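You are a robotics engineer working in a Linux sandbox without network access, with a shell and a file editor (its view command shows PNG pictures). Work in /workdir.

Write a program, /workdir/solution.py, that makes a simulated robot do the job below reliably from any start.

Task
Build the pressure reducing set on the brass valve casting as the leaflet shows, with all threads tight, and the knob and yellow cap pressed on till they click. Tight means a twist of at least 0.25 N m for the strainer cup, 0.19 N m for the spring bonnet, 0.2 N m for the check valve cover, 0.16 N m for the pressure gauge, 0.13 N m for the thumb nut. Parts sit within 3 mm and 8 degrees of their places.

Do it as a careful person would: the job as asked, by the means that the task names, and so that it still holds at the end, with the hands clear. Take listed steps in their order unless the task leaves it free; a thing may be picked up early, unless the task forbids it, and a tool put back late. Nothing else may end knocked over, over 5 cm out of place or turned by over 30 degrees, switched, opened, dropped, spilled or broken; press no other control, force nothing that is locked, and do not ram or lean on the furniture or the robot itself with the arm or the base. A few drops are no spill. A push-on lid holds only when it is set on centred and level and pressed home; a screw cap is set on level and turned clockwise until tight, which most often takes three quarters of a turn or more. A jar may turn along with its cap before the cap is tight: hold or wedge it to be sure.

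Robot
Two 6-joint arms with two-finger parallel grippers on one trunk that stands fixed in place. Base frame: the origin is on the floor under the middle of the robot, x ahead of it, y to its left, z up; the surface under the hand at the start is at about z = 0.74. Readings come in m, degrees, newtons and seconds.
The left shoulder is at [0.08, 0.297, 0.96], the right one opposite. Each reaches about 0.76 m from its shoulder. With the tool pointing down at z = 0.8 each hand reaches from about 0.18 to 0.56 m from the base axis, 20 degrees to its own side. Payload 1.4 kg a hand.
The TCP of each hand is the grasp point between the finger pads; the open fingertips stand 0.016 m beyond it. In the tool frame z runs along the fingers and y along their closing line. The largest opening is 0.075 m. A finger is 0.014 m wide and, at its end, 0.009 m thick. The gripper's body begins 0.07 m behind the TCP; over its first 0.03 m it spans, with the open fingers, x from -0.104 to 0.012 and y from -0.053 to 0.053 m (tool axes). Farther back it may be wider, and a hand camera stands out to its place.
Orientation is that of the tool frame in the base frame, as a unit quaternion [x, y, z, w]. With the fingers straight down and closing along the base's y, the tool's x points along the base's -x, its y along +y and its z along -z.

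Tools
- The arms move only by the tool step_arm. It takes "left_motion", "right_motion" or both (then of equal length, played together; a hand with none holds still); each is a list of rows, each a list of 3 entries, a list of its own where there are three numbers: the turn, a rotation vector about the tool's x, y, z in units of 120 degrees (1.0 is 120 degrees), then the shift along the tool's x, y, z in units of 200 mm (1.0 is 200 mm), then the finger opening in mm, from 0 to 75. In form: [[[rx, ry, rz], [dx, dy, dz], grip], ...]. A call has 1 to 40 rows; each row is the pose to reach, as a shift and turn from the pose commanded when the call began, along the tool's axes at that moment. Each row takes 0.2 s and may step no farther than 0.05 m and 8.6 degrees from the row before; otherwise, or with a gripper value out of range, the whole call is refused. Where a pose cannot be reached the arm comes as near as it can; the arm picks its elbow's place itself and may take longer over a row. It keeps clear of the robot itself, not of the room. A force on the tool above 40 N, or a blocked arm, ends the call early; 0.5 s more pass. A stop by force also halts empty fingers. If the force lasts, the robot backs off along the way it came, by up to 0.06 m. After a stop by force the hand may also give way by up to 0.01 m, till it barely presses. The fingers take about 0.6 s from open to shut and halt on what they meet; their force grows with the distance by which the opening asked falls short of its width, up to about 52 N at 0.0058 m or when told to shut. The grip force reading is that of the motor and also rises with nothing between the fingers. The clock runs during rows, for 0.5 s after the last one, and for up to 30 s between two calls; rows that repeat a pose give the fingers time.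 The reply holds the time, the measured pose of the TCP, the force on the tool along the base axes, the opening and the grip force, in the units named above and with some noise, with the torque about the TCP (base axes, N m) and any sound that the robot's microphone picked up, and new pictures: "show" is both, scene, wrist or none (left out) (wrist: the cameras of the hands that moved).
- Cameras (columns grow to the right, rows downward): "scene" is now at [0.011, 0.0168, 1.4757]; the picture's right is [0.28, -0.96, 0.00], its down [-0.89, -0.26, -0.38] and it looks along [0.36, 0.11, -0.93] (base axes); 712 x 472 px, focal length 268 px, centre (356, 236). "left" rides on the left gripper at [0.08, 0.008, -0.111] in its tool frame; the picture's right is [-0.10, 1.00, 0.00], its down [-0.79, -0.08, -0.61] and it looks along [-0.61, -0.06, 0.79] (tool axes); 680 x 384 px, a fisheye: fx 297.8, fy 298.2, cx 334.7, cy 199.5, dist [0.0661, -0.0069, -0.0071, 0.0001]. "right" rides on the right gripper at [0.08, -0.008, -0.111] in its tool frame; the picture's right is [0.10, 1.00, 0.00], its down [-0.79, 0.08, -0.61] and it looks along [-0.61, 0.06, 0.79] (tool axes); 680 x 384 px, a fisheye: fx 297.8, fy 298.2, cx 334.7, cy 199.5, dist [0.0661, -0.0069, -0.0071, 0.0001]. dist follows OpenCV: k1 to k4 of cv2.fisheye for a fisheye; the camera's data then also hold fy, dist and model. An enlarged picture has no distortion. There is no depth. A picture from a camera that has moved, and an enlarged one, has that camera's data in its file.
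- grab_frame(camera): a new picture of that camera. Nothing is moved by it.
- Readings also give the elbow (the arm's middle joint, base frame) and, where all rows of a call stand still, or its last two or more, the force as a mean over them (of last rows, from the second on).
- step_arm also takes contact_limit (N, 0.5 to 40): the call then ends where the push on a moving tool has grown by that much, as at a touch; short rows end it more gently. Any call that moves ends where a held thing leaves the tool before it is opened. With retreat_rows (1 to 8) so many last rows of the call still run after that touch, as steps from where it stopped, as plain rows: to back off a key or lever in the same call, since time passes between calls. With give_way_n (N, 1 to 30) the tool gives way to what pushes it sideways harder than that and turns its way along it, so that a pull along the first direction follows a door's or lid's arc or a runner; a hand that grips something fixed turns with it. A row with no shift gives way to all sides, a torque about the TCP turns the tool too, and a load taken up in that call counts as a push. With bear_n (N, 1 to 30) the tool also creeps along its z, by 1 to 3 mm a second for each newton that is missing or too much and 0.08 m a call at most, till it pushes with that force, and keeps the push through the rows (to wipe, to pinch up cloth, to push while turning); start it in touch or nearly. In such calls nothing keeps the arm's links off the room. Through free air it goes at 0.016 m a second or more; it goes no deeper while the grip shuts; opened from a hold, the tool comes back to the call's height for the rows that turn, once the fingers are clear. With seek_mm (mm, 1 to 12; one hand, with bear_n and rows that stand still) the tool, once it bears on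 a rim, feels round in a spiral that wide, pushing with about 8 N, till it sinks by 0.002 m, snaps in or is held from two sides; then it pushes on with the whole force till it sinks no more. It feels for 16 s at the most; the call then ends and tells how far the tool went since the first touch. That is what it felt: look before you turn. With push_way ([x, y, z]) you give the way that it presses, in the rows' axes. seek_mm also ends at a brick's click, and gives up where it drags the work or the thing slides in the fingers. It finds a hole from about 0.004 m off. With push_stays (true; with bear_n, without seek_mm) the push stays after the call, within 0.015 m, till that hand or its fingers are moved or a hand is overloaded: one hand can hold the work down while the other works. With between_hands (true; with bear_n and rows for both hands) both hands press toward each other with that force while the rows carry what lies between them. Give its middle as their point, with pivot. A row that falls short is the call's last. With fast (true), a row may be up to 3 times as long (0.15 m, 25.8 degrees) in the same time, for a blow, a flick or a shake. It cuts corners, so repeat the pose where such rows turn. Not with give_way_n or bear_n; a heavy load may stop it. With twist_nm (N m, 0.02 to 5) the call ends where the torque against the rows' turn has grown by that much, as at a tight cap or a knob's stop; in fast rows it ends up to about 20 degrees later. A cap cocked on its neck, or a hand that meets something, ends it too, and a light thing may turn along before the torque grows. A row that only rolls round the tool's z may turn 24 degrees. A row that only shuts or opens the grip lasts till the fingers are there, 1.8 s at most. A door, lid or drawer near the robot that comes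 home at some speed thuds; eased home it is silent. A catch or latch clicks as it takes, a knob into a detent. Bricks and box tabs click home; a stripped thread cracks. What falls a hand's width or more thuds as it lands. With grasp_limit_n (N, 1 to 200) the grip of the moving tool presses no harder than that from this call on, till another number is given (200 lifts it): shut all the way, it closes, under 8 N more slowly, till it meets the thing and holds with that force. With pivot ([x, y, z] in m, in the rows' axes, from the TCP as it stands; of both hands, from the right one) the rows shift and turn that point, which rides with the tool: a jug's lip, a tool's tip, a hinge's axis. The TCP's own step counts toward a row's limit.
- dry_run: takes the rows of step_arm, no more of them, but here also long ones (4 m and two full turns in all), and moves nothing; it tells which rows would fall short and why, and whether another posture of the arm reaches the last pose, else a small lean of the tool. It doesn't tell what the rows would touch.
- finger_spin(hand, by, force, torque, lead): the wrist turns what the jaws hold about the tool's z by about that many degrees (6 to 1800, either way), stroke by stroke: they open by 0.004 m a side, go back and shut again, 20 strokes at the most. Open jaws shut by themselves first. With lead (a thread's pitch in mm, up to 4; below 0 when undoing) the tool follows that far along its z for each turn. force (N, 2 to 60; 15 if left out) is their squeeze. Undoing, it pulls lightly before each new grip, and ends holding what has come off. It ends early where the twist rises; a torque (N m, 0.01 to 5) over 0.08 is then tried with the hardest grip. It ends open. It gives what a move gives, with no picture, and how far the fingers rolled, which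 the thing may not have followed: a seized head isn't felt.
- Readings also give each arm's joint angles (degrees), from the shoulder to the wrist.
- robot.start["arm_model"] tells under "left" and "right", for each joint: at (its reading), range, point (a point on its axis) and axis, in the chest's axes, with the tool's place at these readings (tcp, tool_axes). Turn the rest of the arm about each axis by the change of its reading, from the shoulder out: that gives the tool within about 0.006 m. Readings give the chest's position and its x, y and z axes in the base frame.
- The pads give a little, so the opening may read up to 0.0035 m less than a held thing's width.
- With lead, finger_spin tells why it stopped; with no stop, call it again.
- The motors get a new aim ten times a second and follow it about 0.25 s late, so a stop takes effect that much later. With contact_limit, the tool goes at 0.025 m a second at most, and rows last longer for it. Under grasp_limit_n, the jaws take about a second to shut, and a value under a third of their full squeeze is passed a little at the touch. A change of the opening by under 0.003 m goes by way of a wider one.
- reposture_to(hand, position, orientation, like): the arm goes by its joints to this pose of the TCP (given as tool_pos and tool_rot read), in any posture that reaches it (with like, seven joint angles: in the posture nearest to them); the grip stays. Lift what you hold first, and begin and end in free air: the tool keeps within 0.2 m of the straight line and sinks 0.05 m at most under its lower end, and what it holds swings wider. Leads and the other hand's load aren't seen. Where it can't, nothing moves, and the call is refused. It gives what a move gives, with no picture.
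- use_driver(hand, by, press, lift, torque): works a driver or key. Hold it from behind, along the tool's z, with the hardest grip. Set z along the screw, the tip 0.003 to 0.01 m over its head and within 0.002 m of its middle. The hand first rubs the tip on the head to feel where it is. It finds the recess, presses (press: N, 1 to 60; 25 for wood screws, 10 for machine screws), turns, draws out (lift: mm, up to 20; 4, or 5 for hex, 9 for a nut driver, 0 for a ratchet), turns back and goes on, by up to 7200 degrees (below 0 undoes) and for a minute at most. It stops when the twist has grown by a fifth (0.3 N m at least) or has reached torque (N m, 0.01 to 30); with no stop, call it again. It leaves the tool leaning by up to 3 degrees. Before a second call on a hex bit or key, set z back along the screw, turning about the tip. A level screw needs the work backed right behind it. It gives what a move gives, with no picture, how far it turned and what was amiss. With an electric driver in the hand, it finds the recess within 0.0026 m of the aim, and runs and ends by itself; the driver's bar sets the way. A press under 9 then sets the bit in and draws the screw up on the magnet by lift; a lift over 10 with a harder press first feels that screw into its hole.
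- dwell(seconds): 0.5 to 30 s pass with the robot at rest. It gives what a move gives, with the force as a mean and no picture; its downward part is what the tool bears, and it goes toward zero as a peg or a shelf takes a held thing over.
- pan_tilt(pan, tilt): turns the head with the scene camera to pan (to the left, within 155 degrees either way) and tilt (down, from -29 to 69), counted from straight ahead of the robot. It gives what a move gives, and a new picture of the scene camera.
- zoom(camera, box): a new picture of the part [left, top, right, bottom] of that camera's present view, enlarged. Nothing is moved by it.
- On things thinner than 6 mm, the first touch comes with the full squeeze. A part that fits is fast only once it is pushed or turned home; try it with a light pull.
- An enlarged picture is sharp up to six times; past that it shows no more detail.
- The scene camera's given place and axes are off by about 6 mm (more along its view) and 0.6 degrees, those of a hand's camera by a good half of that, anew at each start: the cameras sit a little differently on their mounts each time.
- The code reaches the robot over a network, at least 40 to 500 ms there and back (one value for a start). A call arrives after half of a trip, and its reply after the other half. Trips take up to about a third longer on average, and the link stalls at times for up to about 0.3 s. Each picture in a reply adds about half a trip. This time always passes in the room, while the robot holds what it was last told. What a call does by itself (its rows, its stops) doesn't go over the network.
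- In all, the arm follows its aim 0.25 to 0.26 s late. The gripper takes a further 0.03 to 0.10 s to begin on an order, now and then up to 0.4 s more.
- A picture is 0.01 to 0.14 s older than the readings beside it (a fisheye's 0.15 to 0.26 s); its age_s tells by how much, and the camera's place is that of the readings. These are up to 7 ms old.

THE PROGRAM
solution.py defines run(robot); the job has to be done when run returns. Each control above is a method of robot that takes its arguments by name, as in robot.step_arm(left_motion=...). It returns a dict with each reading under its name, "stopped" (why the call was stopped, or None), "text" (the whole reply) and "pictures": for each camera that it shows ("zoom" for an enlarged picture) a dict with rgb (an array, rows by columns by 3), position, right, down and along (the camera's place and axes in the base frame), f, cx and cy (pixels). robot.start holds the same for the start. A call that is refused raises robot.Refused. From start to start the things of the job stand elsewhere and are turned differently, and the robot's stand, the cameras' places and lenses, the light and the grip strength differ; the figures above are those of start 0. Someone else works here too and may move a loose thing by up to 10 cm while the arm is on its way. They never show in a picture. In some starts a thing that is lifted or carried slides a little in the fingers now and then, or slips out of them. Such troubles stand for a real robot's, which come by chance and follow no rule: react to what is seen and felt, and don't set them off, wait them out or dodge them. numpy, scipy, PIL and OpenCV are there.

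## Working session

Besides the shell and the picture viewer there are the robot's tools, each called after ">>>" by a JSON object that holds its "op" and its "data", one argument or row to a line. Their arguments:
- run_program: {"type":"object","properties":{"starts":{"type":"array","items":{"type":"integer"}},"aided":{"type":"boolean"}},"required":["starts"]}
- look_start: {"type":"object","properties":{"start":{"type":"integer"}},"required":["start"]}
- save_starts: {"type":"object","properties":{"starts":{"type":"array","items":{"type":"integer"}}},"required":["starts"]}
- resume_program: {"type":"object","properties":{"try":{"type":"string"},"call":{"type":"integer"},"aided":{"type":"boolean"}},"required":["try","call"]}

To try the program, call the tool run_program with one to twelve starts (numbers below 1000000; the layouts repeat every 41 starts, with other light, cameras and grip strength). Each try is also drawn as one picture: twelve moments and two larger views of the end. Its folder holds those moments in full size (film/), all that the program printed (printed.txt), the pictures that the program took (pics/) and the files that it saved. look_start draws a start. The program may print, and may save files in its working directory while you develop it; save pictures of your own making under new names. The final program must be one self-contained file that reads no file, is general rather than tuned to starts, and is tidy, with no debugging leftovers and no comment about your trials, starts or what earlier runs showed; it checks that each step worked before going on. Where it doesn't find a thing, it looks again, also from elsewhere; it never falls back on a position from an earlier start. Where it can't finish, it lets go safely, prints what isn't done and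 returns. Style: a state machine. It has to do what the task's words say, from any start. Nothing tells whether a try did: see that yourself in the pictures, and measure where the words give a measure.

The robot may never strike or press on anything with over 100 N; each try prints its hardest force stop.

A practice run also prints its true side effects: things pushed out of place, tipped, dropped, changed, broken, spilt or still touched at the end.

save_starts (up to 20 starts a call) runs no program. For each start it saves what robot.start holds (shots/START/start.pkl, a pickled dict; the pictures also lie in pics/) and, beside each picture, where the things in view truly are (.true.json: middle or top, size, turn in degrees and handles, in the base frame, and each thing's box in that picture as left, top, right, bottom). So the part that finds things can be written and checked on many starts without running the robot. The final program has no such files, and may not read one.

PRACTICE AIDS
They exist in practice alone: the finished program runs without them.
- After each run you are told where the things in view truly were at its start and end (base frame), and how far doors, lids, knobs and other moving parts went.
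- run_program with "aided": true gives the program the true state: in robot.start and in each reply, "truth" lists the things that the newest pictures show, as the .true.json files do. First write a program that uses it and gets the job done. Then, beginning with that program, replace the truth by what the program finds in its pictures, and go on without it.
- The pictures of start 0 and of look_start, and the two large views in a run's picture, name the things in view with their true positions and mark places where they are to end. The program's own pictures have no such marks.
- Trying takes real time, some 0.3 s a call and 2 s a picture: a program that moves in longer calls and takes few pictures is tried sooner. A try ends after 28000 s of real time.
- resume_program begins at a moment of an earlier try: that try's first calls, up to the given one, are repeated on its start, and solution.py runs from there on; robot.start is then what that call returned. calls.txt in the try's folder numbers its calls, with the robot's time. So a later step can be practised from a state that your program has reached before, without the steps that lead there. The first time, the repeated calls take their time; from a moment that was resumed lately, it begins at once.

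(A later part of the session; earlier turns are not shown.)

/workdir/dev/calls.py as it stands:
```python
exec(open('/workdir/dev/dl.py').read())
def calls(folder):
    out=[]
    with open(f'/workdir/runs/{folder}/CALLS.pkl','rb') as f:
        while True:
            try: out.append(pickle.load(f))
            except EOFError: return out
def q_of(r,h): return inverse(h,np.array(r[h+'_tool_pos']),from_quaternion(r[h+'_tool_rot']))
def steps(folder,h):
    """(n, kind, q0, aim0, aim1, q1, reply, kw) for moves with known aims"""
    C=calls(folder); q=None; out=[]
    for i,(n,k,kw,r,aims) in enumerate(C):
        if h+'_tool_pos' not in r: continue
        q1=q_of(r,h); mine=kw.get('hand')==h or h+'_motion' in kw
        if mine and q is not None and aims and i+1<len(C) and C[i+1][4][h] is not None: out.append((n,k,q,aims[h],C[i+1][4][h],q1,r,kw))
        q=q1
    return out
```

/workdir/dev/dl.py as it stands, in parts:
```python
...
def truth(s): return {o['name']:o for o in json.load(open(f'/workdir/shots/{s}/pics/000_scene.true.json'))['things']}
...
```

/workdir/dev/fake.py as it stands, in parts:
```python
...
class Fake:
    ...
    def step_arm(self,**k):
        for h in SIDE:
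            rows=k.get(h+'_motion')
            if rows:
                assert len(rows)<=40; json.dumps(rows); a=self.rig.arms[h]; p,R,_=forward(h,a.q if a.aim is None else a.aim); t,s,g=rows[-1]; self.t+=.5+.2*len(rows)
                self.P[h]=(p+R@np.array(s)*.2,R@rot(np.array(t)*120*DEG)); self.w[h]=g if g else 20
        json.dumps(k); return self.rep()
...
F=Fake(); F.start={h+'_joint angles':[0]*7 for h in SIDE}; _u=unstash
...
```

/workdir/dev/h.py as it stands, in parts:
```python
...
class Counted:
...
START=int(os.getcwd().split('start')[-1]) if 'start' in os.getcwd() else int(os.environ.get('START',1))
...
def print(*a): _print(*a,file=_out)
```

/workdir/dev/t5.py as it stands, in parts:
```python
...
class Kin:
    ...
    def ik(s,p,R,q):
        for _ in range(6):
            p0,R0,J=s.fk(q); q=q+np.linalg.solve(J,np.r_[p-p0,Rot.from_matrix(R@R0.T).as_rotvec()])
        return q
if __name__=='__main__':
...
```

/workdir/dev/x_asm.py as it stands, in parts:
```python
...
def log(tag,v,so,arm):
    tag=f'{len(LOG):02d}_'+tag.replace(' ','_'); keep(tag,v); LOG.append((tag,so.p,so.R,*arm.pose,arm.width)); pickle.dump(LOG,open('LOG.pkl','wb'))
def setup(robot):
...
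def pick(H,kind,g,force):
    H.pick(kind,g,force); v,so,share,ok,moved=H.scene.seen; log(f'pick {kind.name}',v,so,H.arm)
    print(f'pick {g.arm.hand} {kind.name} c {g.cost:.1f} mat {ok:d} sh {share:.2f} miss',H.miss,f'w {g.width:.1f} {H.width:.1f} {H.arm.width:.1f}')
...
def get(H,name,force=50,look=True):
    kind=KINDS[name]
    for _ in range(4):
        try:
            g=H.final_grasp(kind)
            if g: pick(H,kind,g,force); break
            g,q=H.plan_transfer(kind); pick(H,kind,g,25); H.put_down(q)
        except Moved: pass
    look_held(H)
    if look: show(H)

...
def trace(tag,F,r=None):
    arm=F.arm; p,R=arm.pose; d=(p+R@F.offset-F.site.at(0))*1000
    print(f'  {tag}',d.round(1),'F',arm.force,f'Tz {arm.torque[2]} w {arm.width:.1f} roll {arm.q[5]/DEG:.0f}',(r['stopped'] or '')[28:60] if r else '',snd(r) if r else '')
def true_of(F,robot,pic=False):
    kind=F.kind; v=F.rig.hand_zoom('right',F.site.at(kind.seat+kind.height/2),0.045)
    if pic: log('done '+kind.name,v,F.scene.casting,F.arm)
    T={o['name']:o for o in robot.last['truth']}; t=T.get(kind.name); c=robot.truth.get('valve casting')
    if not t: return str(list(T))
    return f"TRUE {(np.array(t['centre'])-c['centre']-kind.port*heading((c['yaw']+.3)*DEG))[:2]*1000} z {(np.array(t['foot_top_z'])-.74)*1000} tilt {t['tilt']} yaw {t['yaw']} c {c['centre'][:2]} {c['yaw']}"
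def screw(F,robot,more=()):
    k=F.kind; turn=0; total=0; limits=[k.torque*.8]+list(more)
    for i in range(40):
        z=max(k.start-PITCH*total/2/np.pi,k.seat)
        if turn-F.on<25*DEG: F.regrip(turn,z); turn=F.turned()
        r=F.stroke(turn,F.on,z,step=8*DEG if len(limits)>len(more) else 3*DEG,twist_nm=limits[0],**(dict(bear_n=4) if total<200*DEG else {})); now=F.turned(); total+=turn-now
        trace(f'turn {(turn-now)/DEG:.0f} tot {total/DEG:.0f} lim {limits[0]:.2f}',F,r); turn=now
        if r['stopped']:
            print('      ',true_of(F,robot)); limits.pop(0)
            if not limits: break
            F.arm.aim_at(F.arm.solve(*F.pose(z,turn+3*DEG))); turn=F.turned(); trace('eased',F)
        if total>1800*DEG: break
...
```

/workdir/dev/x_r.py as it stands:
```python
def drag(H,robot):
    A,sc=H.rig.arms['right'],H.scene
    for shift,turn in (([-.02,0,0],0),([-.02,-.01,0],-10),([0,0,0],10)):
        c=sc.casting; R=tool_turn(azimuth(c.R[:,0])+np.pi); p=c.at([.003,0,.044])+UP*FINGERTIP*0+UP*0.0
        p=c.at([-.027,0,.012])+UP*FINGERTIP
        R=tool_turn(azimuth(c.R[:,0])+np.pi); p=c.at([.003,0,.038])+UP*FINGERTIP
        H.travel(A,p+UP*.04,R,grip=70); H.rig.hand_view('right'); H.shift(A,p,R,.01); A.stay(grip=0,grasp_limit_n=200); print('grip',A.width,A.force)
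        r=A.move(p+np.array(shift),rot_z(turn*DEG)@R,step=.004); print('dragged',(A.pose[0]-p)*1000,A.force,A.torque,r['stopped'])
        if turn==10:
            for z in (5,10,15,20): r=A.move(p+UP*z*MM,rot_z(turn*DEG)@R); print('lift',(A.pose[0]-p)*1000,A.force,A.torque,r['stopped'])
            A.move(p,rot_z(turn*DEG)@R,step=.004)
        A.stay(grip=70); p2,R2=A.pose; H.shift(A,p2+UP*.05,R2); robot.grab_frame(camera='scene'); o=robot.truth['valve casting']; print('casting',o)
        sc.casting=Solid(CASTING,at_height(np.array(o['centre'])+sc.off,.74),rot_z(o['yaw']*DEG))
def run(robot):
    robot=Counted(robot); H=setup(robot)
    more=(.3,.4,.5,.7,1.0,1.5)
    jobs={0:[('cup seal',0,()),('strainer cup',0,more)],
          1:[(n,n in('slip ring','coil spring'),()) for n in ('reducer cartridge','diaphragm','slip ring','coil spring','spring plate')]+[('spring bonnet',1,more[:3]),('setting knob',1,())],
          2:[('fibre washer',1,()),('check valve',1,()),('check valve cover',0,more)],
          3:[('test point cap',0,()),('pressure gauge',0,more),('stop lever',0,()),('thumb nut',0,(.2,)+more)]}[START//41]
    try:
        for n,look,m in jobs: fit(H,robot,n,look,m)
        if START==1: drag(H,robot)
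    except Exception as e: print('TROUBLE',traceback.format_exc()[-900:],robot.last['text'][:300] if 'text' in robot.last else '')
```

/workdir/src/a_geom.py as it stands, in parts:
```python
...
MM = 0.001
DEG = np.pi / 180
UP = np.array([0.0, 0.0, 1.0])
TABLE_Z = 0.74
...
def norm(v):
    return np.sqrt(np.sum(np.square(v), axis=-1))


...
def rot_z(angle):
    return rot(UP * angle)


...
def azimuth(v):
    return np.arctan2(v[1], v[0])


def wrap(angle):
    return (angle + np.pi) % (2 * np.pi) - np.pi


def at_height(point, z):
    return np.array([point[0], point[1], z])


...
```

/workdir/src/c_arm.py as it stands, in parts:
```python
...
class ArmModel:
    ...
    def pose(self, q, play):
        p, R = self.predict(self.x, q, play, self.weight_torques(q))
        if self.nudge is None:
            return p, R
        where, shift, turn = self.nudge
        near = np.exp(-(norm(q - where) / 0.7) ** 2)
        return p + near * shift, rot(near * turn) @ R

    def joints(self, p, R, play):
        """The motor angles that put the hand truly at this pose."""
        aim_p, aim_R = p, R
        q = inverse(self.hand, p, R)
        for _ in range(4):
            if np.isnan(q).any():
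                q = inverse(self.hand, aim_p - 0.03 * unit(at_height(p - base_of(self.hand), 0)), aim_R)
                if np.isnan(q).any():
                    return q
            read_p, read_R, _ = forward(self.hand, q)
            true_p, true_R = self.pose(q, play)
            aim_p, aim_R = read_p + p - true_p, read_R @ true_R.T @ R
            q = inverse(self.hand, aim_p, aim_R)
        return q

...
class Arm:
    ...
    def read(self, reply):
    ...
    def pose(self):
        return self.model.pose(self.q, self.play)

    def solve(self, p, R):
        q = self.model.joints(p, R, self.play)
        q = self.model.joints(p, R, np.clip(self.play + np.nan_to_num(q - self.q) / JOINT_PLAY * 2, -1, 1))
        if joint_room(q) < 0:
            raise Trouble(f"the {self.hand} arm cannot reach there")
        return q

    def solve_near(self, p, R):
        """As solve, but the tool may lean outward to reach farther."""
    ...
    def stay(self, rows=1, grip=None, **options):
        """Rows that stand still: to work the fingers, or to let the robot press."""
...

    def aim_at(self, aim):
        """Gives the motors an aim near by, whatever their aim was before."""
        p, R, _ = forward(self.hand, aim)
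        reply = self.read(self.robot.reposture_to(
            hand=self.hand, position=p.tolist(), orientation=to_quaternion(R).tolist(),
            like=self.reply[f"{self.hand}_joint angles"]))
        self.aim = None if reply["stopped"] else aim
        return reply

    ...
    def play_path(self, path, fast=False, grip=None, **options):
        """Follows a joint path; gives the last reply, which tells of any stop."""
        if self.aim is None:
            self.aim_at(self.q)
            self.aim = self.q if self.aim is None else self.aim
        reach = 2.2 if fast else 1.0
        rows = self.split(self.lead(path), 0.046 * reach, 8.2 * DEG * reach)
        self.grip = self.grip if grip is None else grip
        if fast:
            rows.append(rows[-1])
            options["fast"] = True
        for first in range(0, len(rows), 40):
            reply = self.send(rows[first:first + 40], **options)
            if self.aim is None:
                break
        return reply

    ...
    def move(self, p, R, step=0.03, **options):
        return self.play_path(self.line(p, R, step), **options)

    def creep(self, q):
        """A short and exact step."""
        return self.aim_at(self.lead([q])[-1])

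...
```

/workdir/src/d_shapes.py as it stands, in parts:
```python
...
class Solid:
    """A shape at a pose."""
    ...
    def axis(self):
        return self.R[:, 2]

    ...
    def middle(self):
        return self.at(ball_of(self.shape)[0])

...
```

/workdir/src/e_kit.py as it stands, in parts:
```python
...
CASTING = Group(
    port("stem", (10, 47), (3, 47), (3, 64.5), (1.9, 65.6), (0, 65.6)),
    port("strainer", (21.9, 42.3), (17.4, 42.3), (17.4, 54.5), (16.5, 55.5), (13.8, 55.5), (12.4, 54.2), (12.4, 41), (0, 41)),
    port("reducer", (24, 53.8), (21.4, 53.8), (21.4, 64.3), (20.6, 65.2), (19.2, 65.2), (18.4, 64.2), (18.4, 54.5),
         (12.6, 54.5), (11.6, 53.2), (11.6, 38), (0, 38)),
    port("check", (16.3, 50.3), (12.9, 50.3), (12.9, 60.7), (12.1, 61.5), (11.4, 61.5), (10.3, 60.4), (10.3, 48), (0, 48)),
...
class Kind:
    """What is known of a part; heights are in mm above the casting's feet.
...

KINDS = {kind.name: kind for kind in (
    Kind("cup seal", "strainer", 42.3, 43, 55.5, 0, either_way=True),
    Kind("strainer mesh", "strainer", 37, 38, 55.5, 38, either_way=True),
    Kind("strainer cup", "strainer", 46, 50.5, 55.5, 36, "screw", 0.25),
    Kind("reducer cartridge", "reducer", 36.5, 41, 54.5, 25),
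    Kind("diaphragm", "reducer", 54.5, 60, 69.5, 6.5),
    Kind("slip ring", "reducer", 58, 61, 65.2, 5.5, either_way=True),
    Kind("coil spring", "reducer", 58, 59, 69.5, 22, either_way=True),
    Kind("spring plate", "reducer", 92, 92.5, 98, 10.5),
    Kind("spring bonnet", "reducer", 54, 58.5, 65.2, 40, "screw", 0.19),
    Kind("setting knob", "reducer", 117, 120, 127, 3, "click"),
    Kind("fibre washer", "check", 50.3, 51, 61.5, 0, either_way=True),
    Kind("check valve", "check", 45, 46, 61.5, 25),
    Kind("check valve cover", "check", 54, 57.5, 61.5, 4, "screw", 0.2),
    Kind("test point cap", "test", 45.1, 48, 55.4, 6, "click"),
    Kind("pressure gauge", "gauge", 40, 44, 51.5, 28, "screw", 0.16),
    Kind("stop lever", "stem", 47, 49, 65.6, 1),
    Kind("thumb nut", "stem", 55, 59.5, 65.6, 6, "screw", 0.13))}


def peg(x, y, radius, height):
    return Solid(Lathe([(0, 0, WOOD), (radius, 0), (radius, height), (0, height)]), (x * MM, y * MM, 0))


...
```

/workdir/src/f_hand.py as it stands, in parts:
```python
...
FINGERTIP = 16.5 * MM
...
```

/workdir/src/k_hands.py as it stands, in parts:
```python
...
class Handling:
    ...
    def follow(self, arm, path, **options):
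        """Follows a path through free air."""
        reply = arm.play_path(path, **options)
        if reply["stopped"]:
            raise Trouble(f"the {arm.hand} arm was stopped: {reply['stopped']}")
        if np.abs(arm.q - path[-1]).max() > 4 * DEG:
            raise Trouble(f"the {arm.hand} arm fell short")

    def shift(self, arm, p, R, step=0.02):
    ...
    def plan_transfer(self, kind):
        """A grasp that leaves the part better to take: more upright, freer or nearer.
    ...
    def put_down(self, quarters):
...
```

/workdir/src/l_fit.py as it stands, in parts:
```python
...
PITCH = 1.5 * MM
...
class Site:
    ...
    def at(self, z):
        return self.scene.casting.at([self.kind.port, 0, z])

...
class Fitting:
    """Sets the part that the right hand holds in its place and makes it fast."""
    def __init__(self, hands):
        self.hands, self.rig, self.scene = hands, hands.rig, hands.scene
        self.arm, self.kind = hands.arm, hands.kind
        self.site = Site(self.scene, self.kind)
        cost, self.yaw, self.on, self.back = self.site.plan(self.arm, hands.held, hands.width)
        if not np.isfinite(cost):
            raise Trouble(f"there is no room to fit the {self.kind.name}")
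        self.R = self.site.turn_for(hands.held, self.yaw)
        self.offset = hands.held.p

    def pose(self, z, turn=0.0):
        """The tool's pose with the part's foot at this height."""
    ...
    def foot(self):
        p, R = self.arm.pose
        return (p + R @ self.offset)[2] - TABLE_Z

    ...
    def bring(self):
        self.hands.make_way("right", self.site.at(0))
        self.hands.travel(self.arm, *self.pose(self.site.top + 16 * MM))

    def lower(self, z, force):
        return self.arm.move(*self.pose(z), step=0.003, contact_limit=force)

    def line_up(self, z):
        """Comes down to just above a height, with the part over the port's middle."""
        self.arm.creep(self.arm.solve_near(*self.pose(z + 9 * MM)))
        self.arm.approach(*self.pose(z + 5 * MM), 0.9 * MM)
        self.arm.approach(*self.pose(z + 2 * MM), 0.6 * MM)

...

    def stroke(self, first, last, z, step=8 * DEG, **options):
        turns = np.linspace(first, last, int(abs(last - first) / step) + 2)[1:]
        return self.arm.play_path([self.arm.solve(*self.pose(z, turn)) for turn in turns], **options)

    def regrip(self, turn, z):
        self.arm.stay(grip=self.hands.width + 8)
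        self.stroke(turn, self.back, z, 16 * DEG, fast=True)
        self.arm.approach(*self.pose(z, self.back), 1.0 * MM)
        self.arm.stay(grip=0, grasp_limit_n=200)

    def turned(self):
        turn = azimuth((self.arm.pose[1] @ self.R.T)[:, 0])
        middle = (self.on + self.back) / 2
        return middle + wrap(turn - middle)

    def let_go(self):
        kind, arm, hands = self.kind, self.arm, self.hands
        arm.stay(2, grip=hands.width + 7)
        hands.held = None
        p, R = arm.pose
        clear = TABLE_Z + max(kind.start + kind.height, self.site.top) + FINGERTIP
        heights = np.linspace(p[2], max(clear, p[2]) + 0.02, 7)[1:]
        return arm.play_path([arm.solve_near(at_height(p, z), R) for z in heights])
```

View /workdir/tmp/a.png

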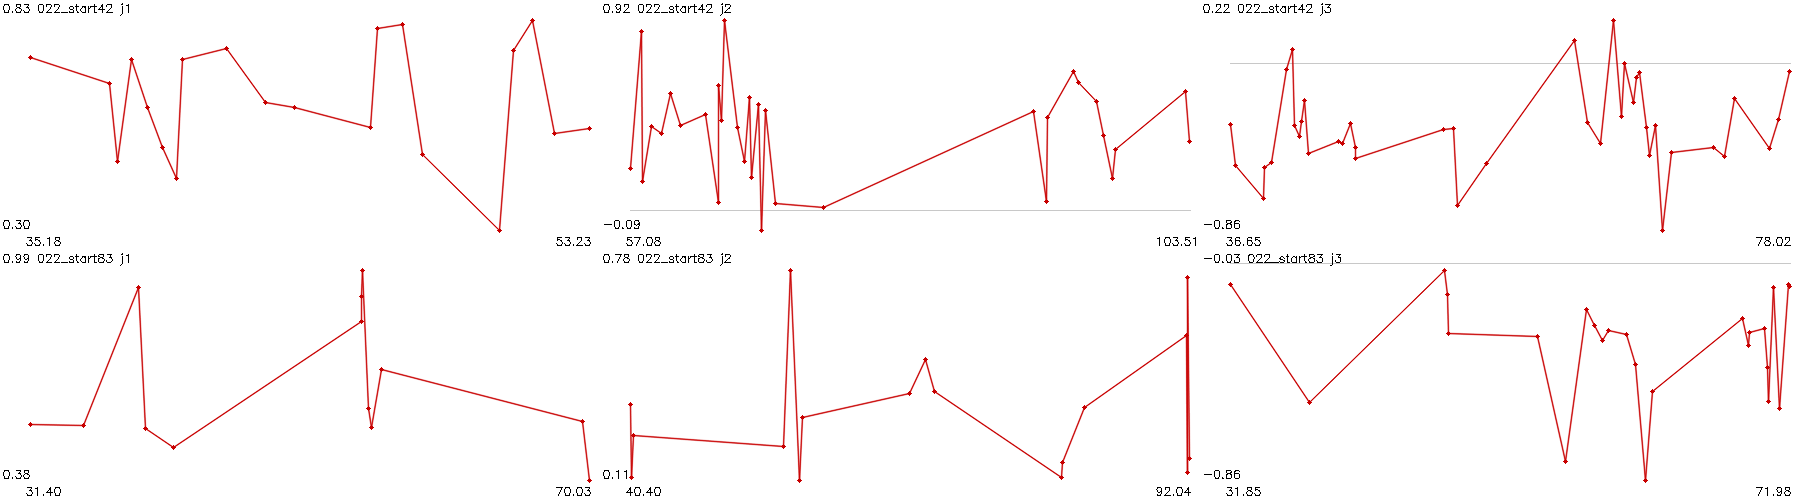

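View /workdir/tmp/m.png

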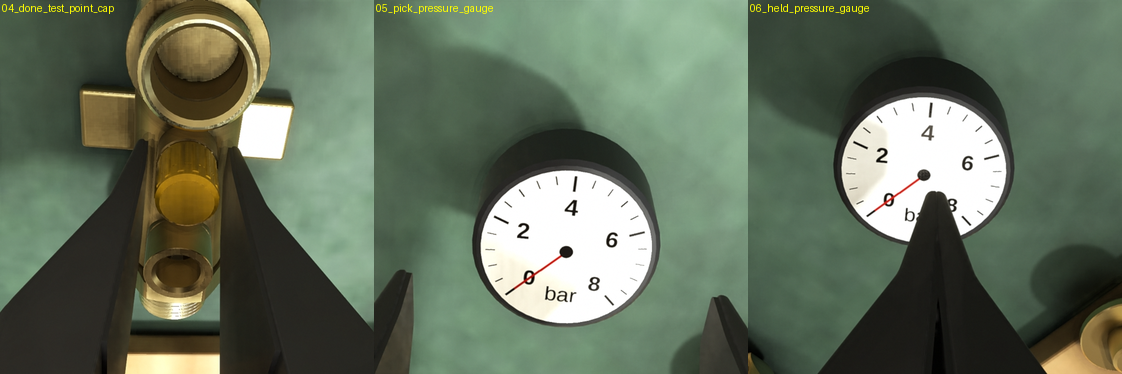

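```bash
cd /workdir && cat > dev/show.py <<'EOF'
exec(open('/workdir/dev/calls.py').read())
f,a,b=sys.argv[1],int(sys.argv[2]),int(sys.argv[3]); h=sys.argv[4] if len(sys.argv)>4 else 'right'
for n,k,kw,r,aims in calls(f):
    if a<=n<=b and h+'_tool_pos' in r:
        rows=kw.get(h+'_motion'); o={x:y for x,y in kw.items() if x not in ('left_motion','right_motion','position','orientation','like','hand')}
        print(n,k[:4],len(rows) if rows else '',round(rows[-1][2]) if rows else '',o or '',f"t {r['t']:.1f}",(np.array(r[h+'_tool_pos'])*1000).round(1),'F',r[h+'_contact_force'],'T',r[h+'_torque'][2],'w',round(r[h+'_grip_width']*1000,1),r[h+'_grasp_force'],'roll',r[h+'_joint angles'][6],(r['stopped'] or '')[:200],r.get('heard',''))
EOF
python3 dev/show.py 022_start124 115 137; python3 dev/show.py 022_start42 425 445;  python3 dev/show.py 022_start1 251 256
```

```text
115 step 2 23  t 114.2 [ 472.3 -104.9  783.7] F [-0.9, 1.2, 18.6] T -0.01 w 23.6 3.0 roll -56.7  
116 repo    t 115.0 [ 472.2 -104.8  786.8] F [1.2, 0.8, 1.7] T 0.01 w 23.6 3.4 roll -56.8  
117 step 6 23  t 116.0 [ 473.6 -104.2  792.9] F [1.4, -0.5, -0.8] T -0.01 w 22.6 0.1 roll -56.7 stopped in row 3 (right hand): the held thing left the tool; the commanded pose is now the measured one 
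118 dwel   {'seconds': 0.5} t 117.0 [ 472.2 -104.6  790.7] F [2.2, 1.6, 1.5] T 0.01 w 22.6 0.0 roll -56.7  
120 repo    t 118.2 [ 471.7 -104.6  790.8] F [-3.2, -1.1, 0.0] T 0.01 w 22.6 0.1 roll -56.7  
121 step 6 56 {'fast': True} t 120.0 [352.6 -75.3 835.5] F [1.1, 0.7, -0.5] T 0.03 w 55.6 0.2 roll -2.2  
122 step 1 56  t 120.8 [352.2 -73.8 824. ] F [0.5, -0.4, 2.1] T 0.03 w 55.6 0.0 roll -1.9  
123 dwel   {'seconds': 0.5} t 121.8 [351.7 -74.3 823.3] F [0.5, -0.2, 1.4] T 0.01 w 55.6 0.1 roll -1.9  
125 dwel   {'seconds': 0.5} t 123.2 [351.6 -74.3 823.2] F [0.6, -0.2, 2.1] T 0.05 w 55.6 0.1 roll -1.9  
127 repo    t 124.2 [351.2 -73.2 803.9] F [-0.8, -1.3, 1.9] T -0.02 w 55.6 0.0 roll -1.9  
128 step 2 56  t 125.1 [351.3 -72.7 789.5] F [-0.6, -0.7, 1.9] T 0.02 w 55.6 0.0 roll -1.8  
129 repo    t 125.9 [350.7 -72.  786.8] F [2.6, 0.3, 1.5] T 0.02 w 55.6 0.0 roll -1.8  
130 repo    t 126.7 [351.6 -71.7 785.8] F [1.0, 2.0, -1.0] T -0.04 w 55.6 0.1 roll -2.0  
131 repo    t 127.4 [351.9 -72.3 784.5] F [1.5, 2.1, -0.7] T -0.06 w 55.6 0.0 roll -2.1  
132 step 1 0 {'grasp_limit_n': 200} t 129.3 [351.8 -72.7 784.5] F [0.0, 0.1, 0.2] T 0.0 w 38.8 58.3 roll -2.3  
133 step 3 0  t 130.7 [352.9 -72.2 815.8] F [-3.2, -2.2, -0.8] T 0.04 w 1.5 0.0 roll -2.3  
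134 dwel   {'seconds': 0.5} t 131.8 [353.2 -72.6 816.2] F [-0.2, 0.0, -1.5] T 0.02 w 0.0 44.4 roll -2.4  
136 step 7 0 {'fast': True} t 132.8 [356.3 -70.2 821.9] F [1.9, 0.9, 1.2] T 0.01 w 0.0 44.0 roll -2.4 stopped in row 1 (right hand): the held thing left the tool; the commanded pose is now the measured one 
425 step 1 0 {'grasp_limit_n': 200} t 563.7 [ 465.1 -191.1  849.4] F [1.7, 1.5, -0.5] T 0.0 w 35.4 58.4 roll -116.8  
426 step 40 0 {'twist_nm': 0.3} t 577.8 [ 467.1 -195.1  848.7] F [-2.6, -0.6, -0.3] T 0.07 w 35.4 57.7 roll -3.6  
427 step 40 0 {'twist_nm': 0.3} t 586.6 [ 463.8 -193.7  850.2] F [3.8, 0.5, 0.4] T 0.1 w 35.4 58.2 roll 109.6  
428 step 2 0 {'twist_nm': 0.3} t 587.7 [ 463.5 -193.6  850.2] F [6.6, 0.8, 0.2] T 0.09 w 35.4 57.8 roll 116.1  
429 step 1 44  t 589.3 [ 463.4 -194.   849.7] F [-0.1, 1.4, -0.7] T 0.03 w 44.4 0.0 roll 116.1  
430 step 17 44 {'fast': True} t 593.5 [ 465.5 -188.4  848. ] F [4.7, 3.2, 0.3] T -0.03 w 44.4 0.1 roll -116.7  
431 repo    t 594.5 [ 464.2 -190.8  847.9] F [4.0, 1.1, 0.2] T -0.08 w 44.4 0.0 roll -116.8  
432 step 1 0 {'grasp_limit_n': 200} t 595.6 [ 464.1 -190.7  848.2] F [1.5, 1.3, -1.1] T -0.08 w 35.5 58.1 roll -116.9  
433 step 40 0 {'twist_nm': 0.3} t 610.0 [ 467.7 -194.4  847.5] F [-7.6, -1.5, -0.5] T 0.12 w 35.5 57.7 roll -3.4  
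434 step 40 0 {'twist_nm': 0.3} t 617.5 [ 465.8 -197.6  848.4] F [-4.3, 0.2, -1.3] T -0.23 w 35.5 58.6 roll 62.6 stopped in row 27 (right hand): the torque grew by the amount asked; the commanded pose is now the measured one 
435 dwel   {'seconds': 0.5} t 618.8 [ 465.8 -197.4  848.5] F [-3.9, -0.1, 0.5] T -0.14 w 35.5 58.2 roll 62.6  
437 repo    t 620.0 [ 464.8 -196.6  848.6] F [-5.7, -0.3, 0.0] T -0.33 w 35.5 57.9 roll 61.6  
438 step 19 0 {'twist_nm': 0.4} t 621.7 [ 465.5 -197.4  848.7] F [-2.5, -0.4, -0.2] T -0.14 w 35.6 58.0 roll 65.1 stopped in row 3 (right hand): the torque grew by the amount asked; the commanded pose is now the measured one 
439 dwel   {'seconds': 0.5} t 622.9 [ 465.6 -197.3  848.7] F [-2.3, 1.2, -0.8] T -0.12 w 35.6 58.0 roll 65.2  
441 repo    t 624.2 [ 464.5 -196.5  848.7] F [-5.0, -1.2, 0.6] T -0.38 w 35.6 58.0 roll 64.1  
442 step 18 0 {'twist_nm': 0.5} t 630.0 [ 461.7 -198.   848.8] F [-3.5, 0.7, 0.2] T -0.21 w 35.6 58.2 roll 106.1 stopped in row 17 (right hand): the torque grew by the amount asked; the commanded pose is now the measured one 
443 dwel   {'seconds': 0.5} t 631.3 [ 461.9 -198.   848.9] F [-2.3, -0.3, 1.0] T -0.13 w 35.6 57.9 roll 106.1  
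445 step 2 43  t 633.0 [ 461.8 -198.3  849.3] F [-2.5, 0.0, -0.5] T -0.02 w 42.5 0.0 roll 105.6  
252 step 3 70 {'fast': True} t 393.2 [ 464.1 -190.7  881.3] F [-7.9, -0.5, -0.8] T -0.05 w 69.9 0.0 roll 100.6  
253 step 2 70  t 394.2 [ 463.5 -192.2  835.8] F [0.0, 0.3, 1.3] T -0.02 w 69.9 0.1 roll 99.8  
254 dwel   {'seconds': 0.5} t 395.4 [ 463.5 -192.5  835.7] F [0.7, 0.5, 0.9] T -0.03 w 69.9 0.0 roll 99.8  
256 step 5 70  t 397.5 [ 464.6 -193.7  831.8] F [1.9, 1.3, 21.2] T 0.03 w 69.8 0.2 roll 100.1  
```

```bash
cd /workdir && python3 - <<'EOF'
s=open('src/e_kit.py').read()
a=s.index('KINDS = {'); b=s.index('def peg(')
s=s[:a]+'''KINDS = {kind.name: kind for kind in (
    Kind("cup seal", "strainer", 42, 43, 55.5, 0, either_way=True),
    Kind("strainer mesh", "strainer", 37, 38, 55.5, 38, either_way=True),
    Kind("strainer cup", "strainer", 46, 50.5, 55.5, 36, "screw", 0.25),
    Kind("reducer cartridge", "reducer", 37, 41, 53.5, 25),
    Kind("diaphragm", "reducer", 53, 60, 70, 6.5),
    Kind("slip ring", "reducer", 57, 60.5, 65, 5.5, either_way=True),
    Kind("coil spring", "reducer", 57, 58, 68, 22, either_way=True),
    Kind("spring plate", "reducer", 91, 91.5, 97, 10.5),
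    Kind("spring bonnet", "reducer", 53, 57.7, 65, 40, "screw", 0.19),
    Kind("setting knob", "reducer", 115, 118, 126, 3, "click"),
    Kind("fibre washer", "check", 49, 50.5, 61.5, 0, either_way=True),
    Kind("check valve", "check", 37, 40, 61.5, 26),
    Kind("check valve cover", "check", 53, 57.3, 61.5, 4, "screw", 0.2),
    Kind("test point cap", "test", 44, 47, 55.4, 8, "click"),
    Kind("pressure gauge", "gauge", 40, 44, 51.5, 27, "screw", 0.16),
    Kind("stop lever", "stem", 47, 49, 65.6, 1),
    Kind("thumb nut", "stem", 55, 59.5, 65.6, 6, "screw", 0.13))}


'''+s[b:]
open('src/e_kit.py','w').write(s)

s=open('src/c_arm.py').read()
s=s.replace('''    def aim_at(self''','''    def twist(self, angle, **options):
        """Adds to the aim a turn about the tool's z, and holds it for a reading."""
        rows = [[[0, 0, angle / (120 * DEG)], [0, 0, 0], self.grip]] * 3
        self.aim = None
        return self.read(self.robot.step_arm(**{self.hand + "_motion": rows}, **options))

    def relax(self):
        """Takes the load off the joints."""
        self.aim_at(self.q)
        self.aim = self.q if self.aim is None else self.aim

    def aim_at(self''')
s=s.replace('''            self.aim_at(self.q)
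            self.aim = self.q if self.aim is None else self.aim
        reach''','''            self.relax()
        reach''')
open('src/c_arm.py','w').write(s)

s=open('src/k_hands.py').read()
s=s.replace('''        reply = arm.play_path(path, **options)
        if reply["stopped"]:
''','''        reply = arm.play_path(path, **options)
        if "left the tool" in (reply["stopped"] or "") and not (self.held and arm is self.arm):
            done = np.argmin(norm(np.array(path) - arm.q))
            reply = arm.play_path(path[done:], **options)
        if reply["stopped"]:
''')
open('src/k_hands.py','w').write(s)

s=open('src/l_fit.py').read()
a=s.index('    def lower('); b=s.index('    def stroke(')
s=s[:a]+'''    def line_up(self, z, lead):
        """Comes down to just above a height, with the part over the port's middle."""
        for _ in range(3):
            for above in np.arange(lead, 1.9 * MM, -2.5 * MM):
                self.arm.creep(self.arm.solve_near(*self.pose(z + above)))
            if norm((self.arm.pose[0] - self.pose(z)[0])[:2]) < 1.1 * MM:
                break

    def sink(self, z):
        """Lowers the part in stages too short to press hard; tells whether it got there."""
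        while self.foot() > z + 2 * MM:
            was = self.foot()
            goal = max(z - 1 * MM, was - 9 * MM)
            self.note(self.arm.move(*self.pose(goal), step=0.003))
            trace("sink", self, self.arm.reply)
            if was - self.foot() < 0.45 * (was - goal):
                return False
        return True

    def note(self, reply):
        self.clicked |= "snap" in str(reply.get("heard"))

    def entered(self):
        return self.foot() < self.kind.start + min(0.4 * (self.kind.mouth - self.kind.start), 3 * MM)

    def enter(self):
        kind, top = self.kind, self.site.top
        self.line_up(top, 9.5 * MM)
        if top > kind.mouth + 10 * MM and self.sink(kind.mouth + 10 * MM):
            self.line_up(kind.mouth, 7 * MM)
        trace("lined up", self)
        self.sink(kind.start)
        if not self.entered():
            self.note(self.arm.stay(3, bear_n=8, seek_mm=8))
            trace("seek", self, self.arm.reply)
        return self.entered()

'''+s[b:]
s=s.replace("        self.offset = hands.held.p\n","        self.offset = hands.held.p\n        self.clicked = False\n")
s=s[:s.index('    def let_go')]+'''    def let_go(self):
        kind, arm, hands = self.kind, self.arm, self.hands
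        arm.relax()
        if not kind.fix and self.foot() < kind.start - 2 * MM:
            p, R = arm.pose
            arm.creep(arm.solve(p + UP * (kind.start - self.foot()), R))
        arm.stay(2, grip=hands.width + 7)
        hands.held = None
        p, R = arm.pose
        clear = TABLE_Z + max(kind.start + kind.height, self.site.top) + FINGERTIP
        heights = np.linspace(p[2], max(clear, p[2]) + 0.02, 7)[1:]
        hands.follow(arm, [arm.solve_near(at_height(p, z), R) for z in heights])
'''
open('src/l_fit.py','w').write(s)

s=open('dev/x_asm.py').read()
a=s.index('def screw(')
s=s[:a]+'''def screw(F,robot,target):
    k=F.kind; turn=0; total=0; arm=F.arm
    for i in range(40):
        z=max(k.start-PITCH*total/2/np.pi,k.seat)
        if turn-F.on<25*DEG: F.regrip(turn,z); turn=F.turned()
        left=1030*DEG-total; slow=left<15*DEG; end=F.on if slow else max(F.on,turn-left)
        r=F.stroke(turn,end,z,step=2*DEG if slow else 7.5*DEG,twist_nm=0.17 if slow else .24,**(dict(bear_n=4) if total<90*DEG else {})); now=F.turned(); total+=turn-now
        trace(f'turn {(turn-now)/DEG:.0f} tot {total/DEG:.0f}',F,r); turn=now
        if r['stopped'] or total>1600*DEG: break
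    print('      ',true_of(F,robot))
    if turn-F.on<25*DEG: F.regrip(turn,z); turn=F.turned()
    r=arm.stay(6,bear_n=22); trace('press',F,r); L=[]; t0=F.turned()
    for i in range(26):
        r=arm.twist(1.5*DEG,bear_n=22); L.append(f"{(t0-F.turned())/DEG:.1f}:{arm.torque[2]:.2f}{r.get('heard','')}")
        if arm.torque[2]>target or r.get('heard'): break
        if i%8==7: L.append('\\n   '+true_of(F,robot)+'\\n   ')
    print('   ',*L); trace('tight',F,r); print('      ',true_of(F,robot))
def fit(H,robot,n,look=False,target=0):
    k=KINDS[n]; get(H,n,200,look); F=Fitting(H); print(f'  yaw {F.yaw/DEG:.0f} span {F.on/DEG:.0f} {F.back/DEG:.0f} top {F.site.top*1000:.0f}')
    F.bring()
    for attempt in range(3):
        old=F.site.at(0); v,share=F.look(); log('port '+n,v,H.scene.casting,F.arm); print('  port',(F.site.at(0)-old)*1000,f'{share:.2f} held',H.held.p*1000,H.held.axis[:2]/DEG)
        if F.enter(): break
        if k.fix=='screw': print('      ',true_of(F,robot))
        if k.fix=='screw' and F.foot()<k.mouth-.0025: break
        F.arm.move(*F.pose(F.site.top+.016),step=.008)
    if k.fix=='screw': print('      ',true_of(F,robot)); screw(F,robot,target)
    if k.fix=='click':
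        for f in (9,15,22,28):
            if F.clicked: break
            r=F.arm.stay(6,bear_n=f); F.note(r); trace(f'bear {f}',F,r)
    F.let_go(); H.scene.fitted[n]=Solid(k.shape,[k.port,0,k.seat],rot_z(np.pi)); print('  ',true_of(F,robot,True),f't={robot.t:.0f} n={robot.n}')
    o=robot.truth['valve casting']
    if abs(wrap(o['yaw']*DEG-azimuth(H.scene.casting.R[:,0])))>2*DEG: H.scene.casting=Solid(CASTING,at_height(np.array(o['centre'])+H.scene.off,.74),rot_z(o['yaw']*DEG))
'''
s=s.replace("            if g: pick(H,kind,g,force); break\n            g,q=H.plan_transfer(kind); pick(H,kind,g,25); H.put_down(q)","            if g: pick(H,kind,g,force); break\n            g,q=H.plan_transfer(kind); pick(H,kind,g,25); H.put_down(q)")
s=s.replace("    H.pick(kind,g,force); v,so","    was=H.scene.loose[kind.name]; H.pick(kind,g,force)\n    if H.arm.width<5: print('SLIPPED'); H.held=None; H.scene.loose[kind.name]=was; raise Moved\n    v,so")
s=s.replace("for _ in range(4):\n        try:\n            g=","for _ in range(6):\n        try:\n            g=")
s=s.replace("{t['yaw']} c {c","{t['yaw']} rel {(t['yaw']-c['yaw'])%360} c {c")
open('dev/x_asm.py','w').write(s)
s=open('dev/x_r.py').read()
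a=s.index('def run(')
s=s[:a]+'''def run(robot):
    robot=Counted(robot); H=setup(robot)
    jobs={0:[('strainer cup',0,1.3)],
          1:[('test point cap',0,0),('pressure gauge',0,1.3)],
          2:[('stop lever',0,0),('thumb nut',0,1.3)],
          3:[('stop lever',0,0),('thumb nut',0,.3),('pressure gauge',0,.33)],
          4:[('fibre washer',0,0),('check valve cover',0,1.3)]}[START//41]
    try:
        if START==1: drag(H,robot)
        for n,look,m in jobs: fit(H,robot,n,look,m)
    except Exception as e: print('TROUBLE',traceback.format_exc()[-900:])
'''
s=s.replace("(([-.02,0,0],0),([-.02,-.01,0],-10),([0,0,0],10))","(([0,-.03,0],0),([-.01,-.01,0],-10),([0,0,0],10))")
open('dev/x_r.py','w').write(s)
EOF
python3 build.py dev/h.py dev/x_asm.py dev/x_r.py && for s in 83; do START=$s timeout 500 python3 dev/fake.py 2>&1 | tail -3; tail -22 tmp/fake/OUT.txt | cut -c1-150; done
```

```text
off [8.36 3.62 0.  ]
pick left stop lever c 3.8 mat 0 sh 0.00 miss [ 0.22 -0.48  1.54] w 17.0 17.0 20.0
pick right stop lever c 0.8 mat 0 sh 0.00 miss [0.26 1.34 2.68] w 17.0 17.0 20.0
  held [-0.28 -0.11 14.81] axis [0.06 0.36] sh 0.00
  yaw 0 span -5 0 top 66
  port [0. 0. 0.] 0.00 held [-0.28 -0.11 14.81] [0.06 0.36]
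  lined up [ 0.6 -0.1 67.1] F [0. 0. 0.] Tz 0.0 w 20.0 roll 83  
  sink [-2.9  0.4 52.2] F [0. 0. 0.] Tz 0.0 w 20.0 roll 83  
  sink [-1.5  0.2 44.3] F [0. 0. 0.] Tz 0.0 w 20.0 roll 83  
   [] t=45 n=97
TROUBLE Traceback (most recent call last):
  File "/workdir/solution.py", line 2032, in run
    for n,look,m in jobs: fit(H,robot,n,look,m)
                          ~~~^^^^^^^^^^^^^^^^^^
  File "/workdir/solution.py", line 2008, in fit
    o=robot.truth['valve casting']
      ~~~~~~~~~~~^^^^^^^^^^^^^^^^^
KeyError: 'valve casting'

calls 57 sim 44.89999999999998 cpu 6.729088306427002
```

>>> {"op": "run_program", "data": {
  "starts": [1,42,83,124,165],
  "aided": true
}}

```text
start 1: the program ran to its end; ended at 287 s after 212 calls; force stops 0; side effects: none; picture: runs/023_start1/film.png
truly, at the start (base frame, m): valve casting middle [0.465, -0.198, 0.773], turned 86.0 degrees; strainer mesh middle [0.552, 0.32, 0.794], turned -90.0 degrees; cup seal middle [0.414, 0.32, 0.766], turned -90.0 degrees; reducer cartridge middle [0.48, 0.389, 0.757], turned 51.0 degrees; diaphragm middle [0.414, 0.25, 0.771], turned -90.0 degrees; slip ring middle [0.372, 0.4, 0.745], turned -157.0 degrees; coil spring middle [0.339, 0.325, 0.774], turned -102.0 degrees; spring plate middle [0.363, 0.013, 0.763], turned -54.0 degrees; check valve middle [0.387, 0.182, 0.772], turned -28.0 degrees; fibre washer middle [0.414, 0.11, 0.766], turned -90.0 degrees; stop lever middle [0.35, 0.224, 0.766], turned -90.0 degrees; strainer cup middle [0.541, 0.098, 0.785], turned 9.0 degrees; spring bonnet middle [0.58, 0.261, 0.791], turned 46.0 degrees; setting knob middle [0.538, 0.394, 0.749], turned 76.0 degrees; check valve cover middle [0.352, -0.162, 0.753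], turned 94.0 degrees; test point cap middle [0.3, 0.236, 0.748], turned 105.0 degrees
truly, at the end (base frame, m): valve casting middle [0.466, -0.209, 0.773], turned 75.0 degrees; strainer mesh middle [0.552, 0.32, 0.794], turned -90.0 degrees; cup seal middle [0.414, 0.32, 0.766], turned -90.0 degrees; reducer cartridge middle [0.48, 0.389, 0.757], turned 51.0 degrees; diaphragm middle [0.414, 0.25, 0.771], turned -90.0 degrees; slip ring middle [0.372, 0.4, 0.745], turned -157.0 degrees; coil spring middle [0.339, 0.325, 0.774], turned -102.0 degrees; spring plate middle [0.363, 0.013, 0.763], turned -54.0 degrees; check valve middle [0.387, 0.182, 0.772], turned -28.0 degrees; fibre washer middle [0.414, 0.11, 0.766], turned -90.0 degrees; stop lever middle [0.35, 0.224, 0.766], turned -90.0 degrees; strainer cup middle [0.452, -0.266, 0.816], turned 179.0 degrees; spring bonnet middle [0.58, 0.261, 0.791], turned 46.0 degrees; setting knob middle [0.538, 0.394, 0.749], turned 76.0 degrees; check valve cover middle [0.352, -0.162, 0.753], turned 94.0 degrees; test point cap middle [0.3, 0.236, 0.748], turned 105.0 degrees

start 42: the program ran to its end; ended at 316 s after 224 calls; force stops 0; side effects: none; picture: runs/023_start42/film.png
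truly, at the start (base frame, m): valve casting middle [0.465, -0.198, 0.773], turned 86.0 degrees; strainer mesh middle [0.552, 0.32, 0.794], turned -90.0 degrees; cup seal middle [0.414, 0.32, 0.766], turned -90.0 degrees; reducer cartridge middle [0.48, 0.389, 0.757], turned 52.0 degrees; diaphragm middle [0.414, 0.25, 0.771], turned -90.0 degrees; slip ring middle [0.372, 0.4, 0.745], turned -157.0 degrees; coil spring middle [0.339, 0.325, 0.774], turned -102.0 degrees; spring plate middle [0.363, 0.013, 0.763], turned -54.0 degrees; check valve middle [0.387, 0.182, 0.772], turned -28.0 degrees; fibre washer middle [0.414, 0.11, 0.766], turned -90.0 degrees; stop lever middle [0.35, 0.224, 0.766], turned -90.0 degrees; strainer cup middle [0.541, 0.098, 0.785], turned 9.0 degrees; spring bonnet middle [0.58, 0.261, 0.791], turned 46.0 degrees; setting knob middle [0.538, 0.394, 0.749], turned 76.0 degrees; check valve cover middle [0.352, -0.162, 0.753], turned 94.0 degrees; test point cap middle [0.3, 0.236, 0.748], turned 105.0 degrees
truly, at the end (base frame, m): valve casting middle [0.454, -0.192, 0.773], turned 78.0 degrees; strainer mesh middle [0.552, 0.32, 0.794], turned -90.0 degrees; cup seal middle [0.414, 0.32, 0.766], turned -90.0 degrees; reducer cartridge middle [0.48, 0.389, 0.757], turned 52.0 degrees; diaphragm middle [0.414, 0.25, 0.771], turned -90.0 degrees; slip ring middle [0.372, 0.4, 0.745], turned -157.0 degrees; coil spring middle [0.339, 0.325, 0.774], turned -102.0 degrees; spring plate middle [0.376, 0.11, 0.763], turned -52.0 degrees; check valve middle [0.387, 0.182, 0.772], turned -28.0 degrees; fibre washer middle [0.414, 0.11, 0.766], turned -90.0 degrees; stop lever middle [0.35, 0.224, 0.766], turned -90.0 degrees; strainer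 cup middle [0.541, 0.098, 0.785], turned 9.0 degrees; spring bonnet middle [0.58, 0.261, 0.791], turned 46.0 degrees; setting knob middle [0.538, 0.394, 0.749], turned 76.0 degrees; check valve cover middle [0.352, -0.162, 0.753], turned 94.0 degrees; test point cap middle [0.473, -0.107, 0.793], turned 37.0 degrees

start 83: the program ran to its end; ended at 471 s after 282 calls; force stops 0; side effects: none; picture: runs/023_start83/film.png
truly, at the start (base frame, m): valve casting middle [0.465, -0.198, 0.773], turned 86.0 degrees; strainer mesh middle [0.552, 0.32, 0.794], turned -90.0 degrees; cup seal middle [0.414, 0.32, 0.766], turned -90.0 degrees; reducer cartridge middle [0.48, 0.389, 0.757], turned 51.0 degrees; diaphragm middle [0.414, 0.25, 0.771], turned -90.0 degrees; slip ring middle [0.372, 0.4, 0.745], turned -157.0 degrees; coil spring middle [0.339, 0.325, 0.774], turned -102.0 degrees; spring plate middle [0.363, 0.013, 0.763], turned -54.0 degrees; check valve middle [0.387, 0.182, 0.772], turned -28.0 degrees; fibre washer middle [0.414, 0.11, 0.766], turned -90.0 degrees; stop lever middle [0.35, 0.224, 0.766], turned -90.0 degrees; strainer cup middle [0.541, 0.098, 0.785], turned 9.0 degrees; spring bonnet middle [0.58, 0.261, 0.791], turned 46.0 degrees; setting knob middle [0.538, 0.394, 0.749], turned 76.0 degrees; check valve cover middle [0.352, -0.162, 0.753], turned 94.0 degrees; test point cap middle [0.3, 0.236, 0.748], turned 105.0 degrees
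truly, at the end (base frame, m): valve casting middle [0.461, -0.21, 0.773], turned 87.0 degrees; strainer mesh middle [0.552, 0.32, 0.794], turned -90.0 degrees; cup seal middle [0.414, 0.32, 0.766], turned -90.0 degrees; reducer cartridge middle [0.48, 0.389, 0.757], turned 51.0 degrees; diaphragm middle [0.414, 0.25, 0.771], turned -90.0 degrees; slip ring middle [0.372, 0.4, 0.745], turned -157.0 degrees; coil spring middle [0.339, 0.325, 0.774], turned -102.0 degrees; spring plate middle [0.363, 0.013, 0.763], turned -54.0 degrees; check valve middle [0.387, 0.182, 0.772], turned -28.0 degrees; fibre washer middle [0.414, 0.11, 0.766], turned -90.0 degrees; stop lever middle [0.337, -0.342, 0.745], turned -134.0 degrees; strainer cup middle [0.541, 0.098, 0.785], turned 9.0 degrees; spring bonnet middle [0.58, 0.261, 0.791], turned 46.0 degrees; setting knob middle [0.538, 0.394, 0.749], turned 76.0 degrees; check valve cover middle [0.352, -0.162, 0.753], turned 94.0 degrees; test point cap middle [0.3, 0.236, 0.748], turned 105.0 degrees

start 124: the program ran to its end; ended at 536 s after 325 calls; force stops 0; side effects: none; picture: runs/023_start124/film.png
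truly, at the start (base frame, m): valve casting middle [0.465, -0.198, 0.773], turned 86.0 degrees; strainer mesh middle [0.552, 0.32, 0.794], turned -90.0 degrees; cup seal middle [0.414, 0.32, 0.766], turned -90.0 degrees; reducer cartridge middle [0.48, 0.389, 0.757], turned 52.0 degrees; diaphragm middle [0.414, 0.25, 0.771], turned -90.0 degrees; slip ring middle [0.372, 0.4, 0.745], turned -157.0 degrees; coil spring middle [0.339, 0.325, 0.774], turned -102.0 degrees; spring plate middle [0.363, 0.013, 0.763], turned -54.0 degrees; check valve middle [0.387, 0.182, 0.772], turned -28.0 degrees; fibre washer middle [0.414, 0.11, 0.766], turned -90.0 degrees; stop lever middle [0.35, 0.224, 0.766], turned -90.0 degrees; strainer cup middle [0.541, 0.098, 0.785], turned 9.0 degrees; spring bonnet middle [0.58, 0.261, 0.791], turned 46.0 degrees; setting knob middle [0.538, 0.394, 0.749], turned 76.0 degrees; check valve cover middle [0.352, -0.162, 0.753], turned 94.0 degrees; test point cap middle [0.3, 0.236, 0.748], turned 105.0 degrees
truly, at the end (base frame, m): valve casting middle [0.466, -0.197, 0.773], turned 87.0 degrees; strainer mesh middle [0.552, 0.32, 0.794], turned -90.0 degrees; cup seal middle [0.414, 0.32, 0.766], turned -90.0 degrees; reducer cartridge middle [0.48, 0.389, 0.757], turned 52.0 degrees; diaphragm middle [0.414, 0.25, 0.771], turned -90.0 degrees; slip ring middle [0.372, 0.4, 0.745], turned -157.0 degrees; coil spring middle [0.339, 0.325, 0.774], turned -102.0 degrees; spring plate middle [0.363, 0.013, 0.763], turned -54.0 degrees; check valve middle [0.387, 0.182, 0.772], turned -28.0 degrees; fibre washer middle [0.414, 0.11, 0.766], turned -90.0 degrees; stop lever middle [0.46, -0.335, 0.794], turned 90.0 degrees; strainer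 cup middle [0.541, 0.098, 0.785], turned 9.0 degrees; spring bonnet middle [0.58, 0.261, 0.791], turned 46.0 degrees; setting knob middle [0.538, 0.394, 0.749], turned 76.0 degrees; check valve cover middle [0.352, -0.162, 0.753], turned 94.0 degrees; test point cap middle [0.3, 0.236, 0.748], turned 105.0 degrees

start 165: the program ran to its end; ended at 324 s after 215 calls; force stops 0; side effects: none; picture: runs/023_start165/film.png
truly, at the start (base frame, m): valve casting middle [0.465, -0.198, 0.773], turned 86.0 degrees; strainer mesh middle [0.552, 0.32, 0.794], turned -90.0 degrees; cup seal middle [0.414, 0.32, 0.766], turned -90.0 degrees; reducer cartridge middle [0.48, 0.389, 0.757], turned 51.0 degrees; diaphragm middle [0.414, 0.25, 0.771], turned -90.0 degrees; slip ring middle [0.372, 0.4, 0.745], turned -157.0 degrees; coil spring middle [0.339, 0.325, 0.774], turned -102.0 degrees; spring plate middle [0.363, 0.013, 0.763], turned -54.0 degrees; check valve middle [0.387, 0.182, 0.772], turned -28.0 degrees; fibre washer middle [0.414, 0.11, 0.766], turned -90.0 degrees; stop lever middle [0.35, 0.224, 0.766], turned -90.0 degrees; strainer cup middle [0.541, 0.098, 0.785], turned 9.0 degrees; spring bonnet middle [0.58, 0.261, 0.791], turned 46.0 degrees; setting knob middle [0.538, 0.394, 0.749], turned 76.0 degrees; check valve cover middle [0.352, -0.162, 0.753], turned 94.0 degrees; test point cap middle [0.3, 0.236, 0.748], turned 105.0 degrees
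truly, at the end (base frame, m): valve casting middle [0.465, -0.198, 0.773], turned 86.0 degrees; strainer mesh middle [0.552, 0.32, 0.794], turned -90.0 degrees; cup seal middle [0.414, 0.32, 0.766], turned -90.0 degrees; reducer cartridge middle [0.48, 0.389, 0.757], turned 51.0 degrees; diaphragm middle [0.414, 0.25, 0.771], turned -90.0 degrees; slip ring middle [0.372, 0.4, 0.745], turned -157.0 degrees; coil spring middle [0.339, 0.325, 0.774], turned -102.0 degrees; spring plate middle [0.363, 0.013, 0.763], turned -54.0 degrees; check valve middle [0.387, 0.182, 0.772], turned -28.0 degrees; fibre washer middle [0.469, -0.143, 0.791], turned 50.0 degrees; stop lever middle [0.35, 0.224, 0.766], turned -90.0 degrees; strainer cup middle [0.541, 0.098, 0.785], turned 9.0 degrees; spring bonnet middle [0.58, 0.261, 0.791], turned 46.0 degrees; setting knob middle [0.538, 0.394, 0.749], turned 76.0 degrees; check valve cover middle [0.469, -0.143, 0.806], turned 126.0 degrees; test point cap middle [0.3, 0.236, 0.748], turned 105.0 degrees
```

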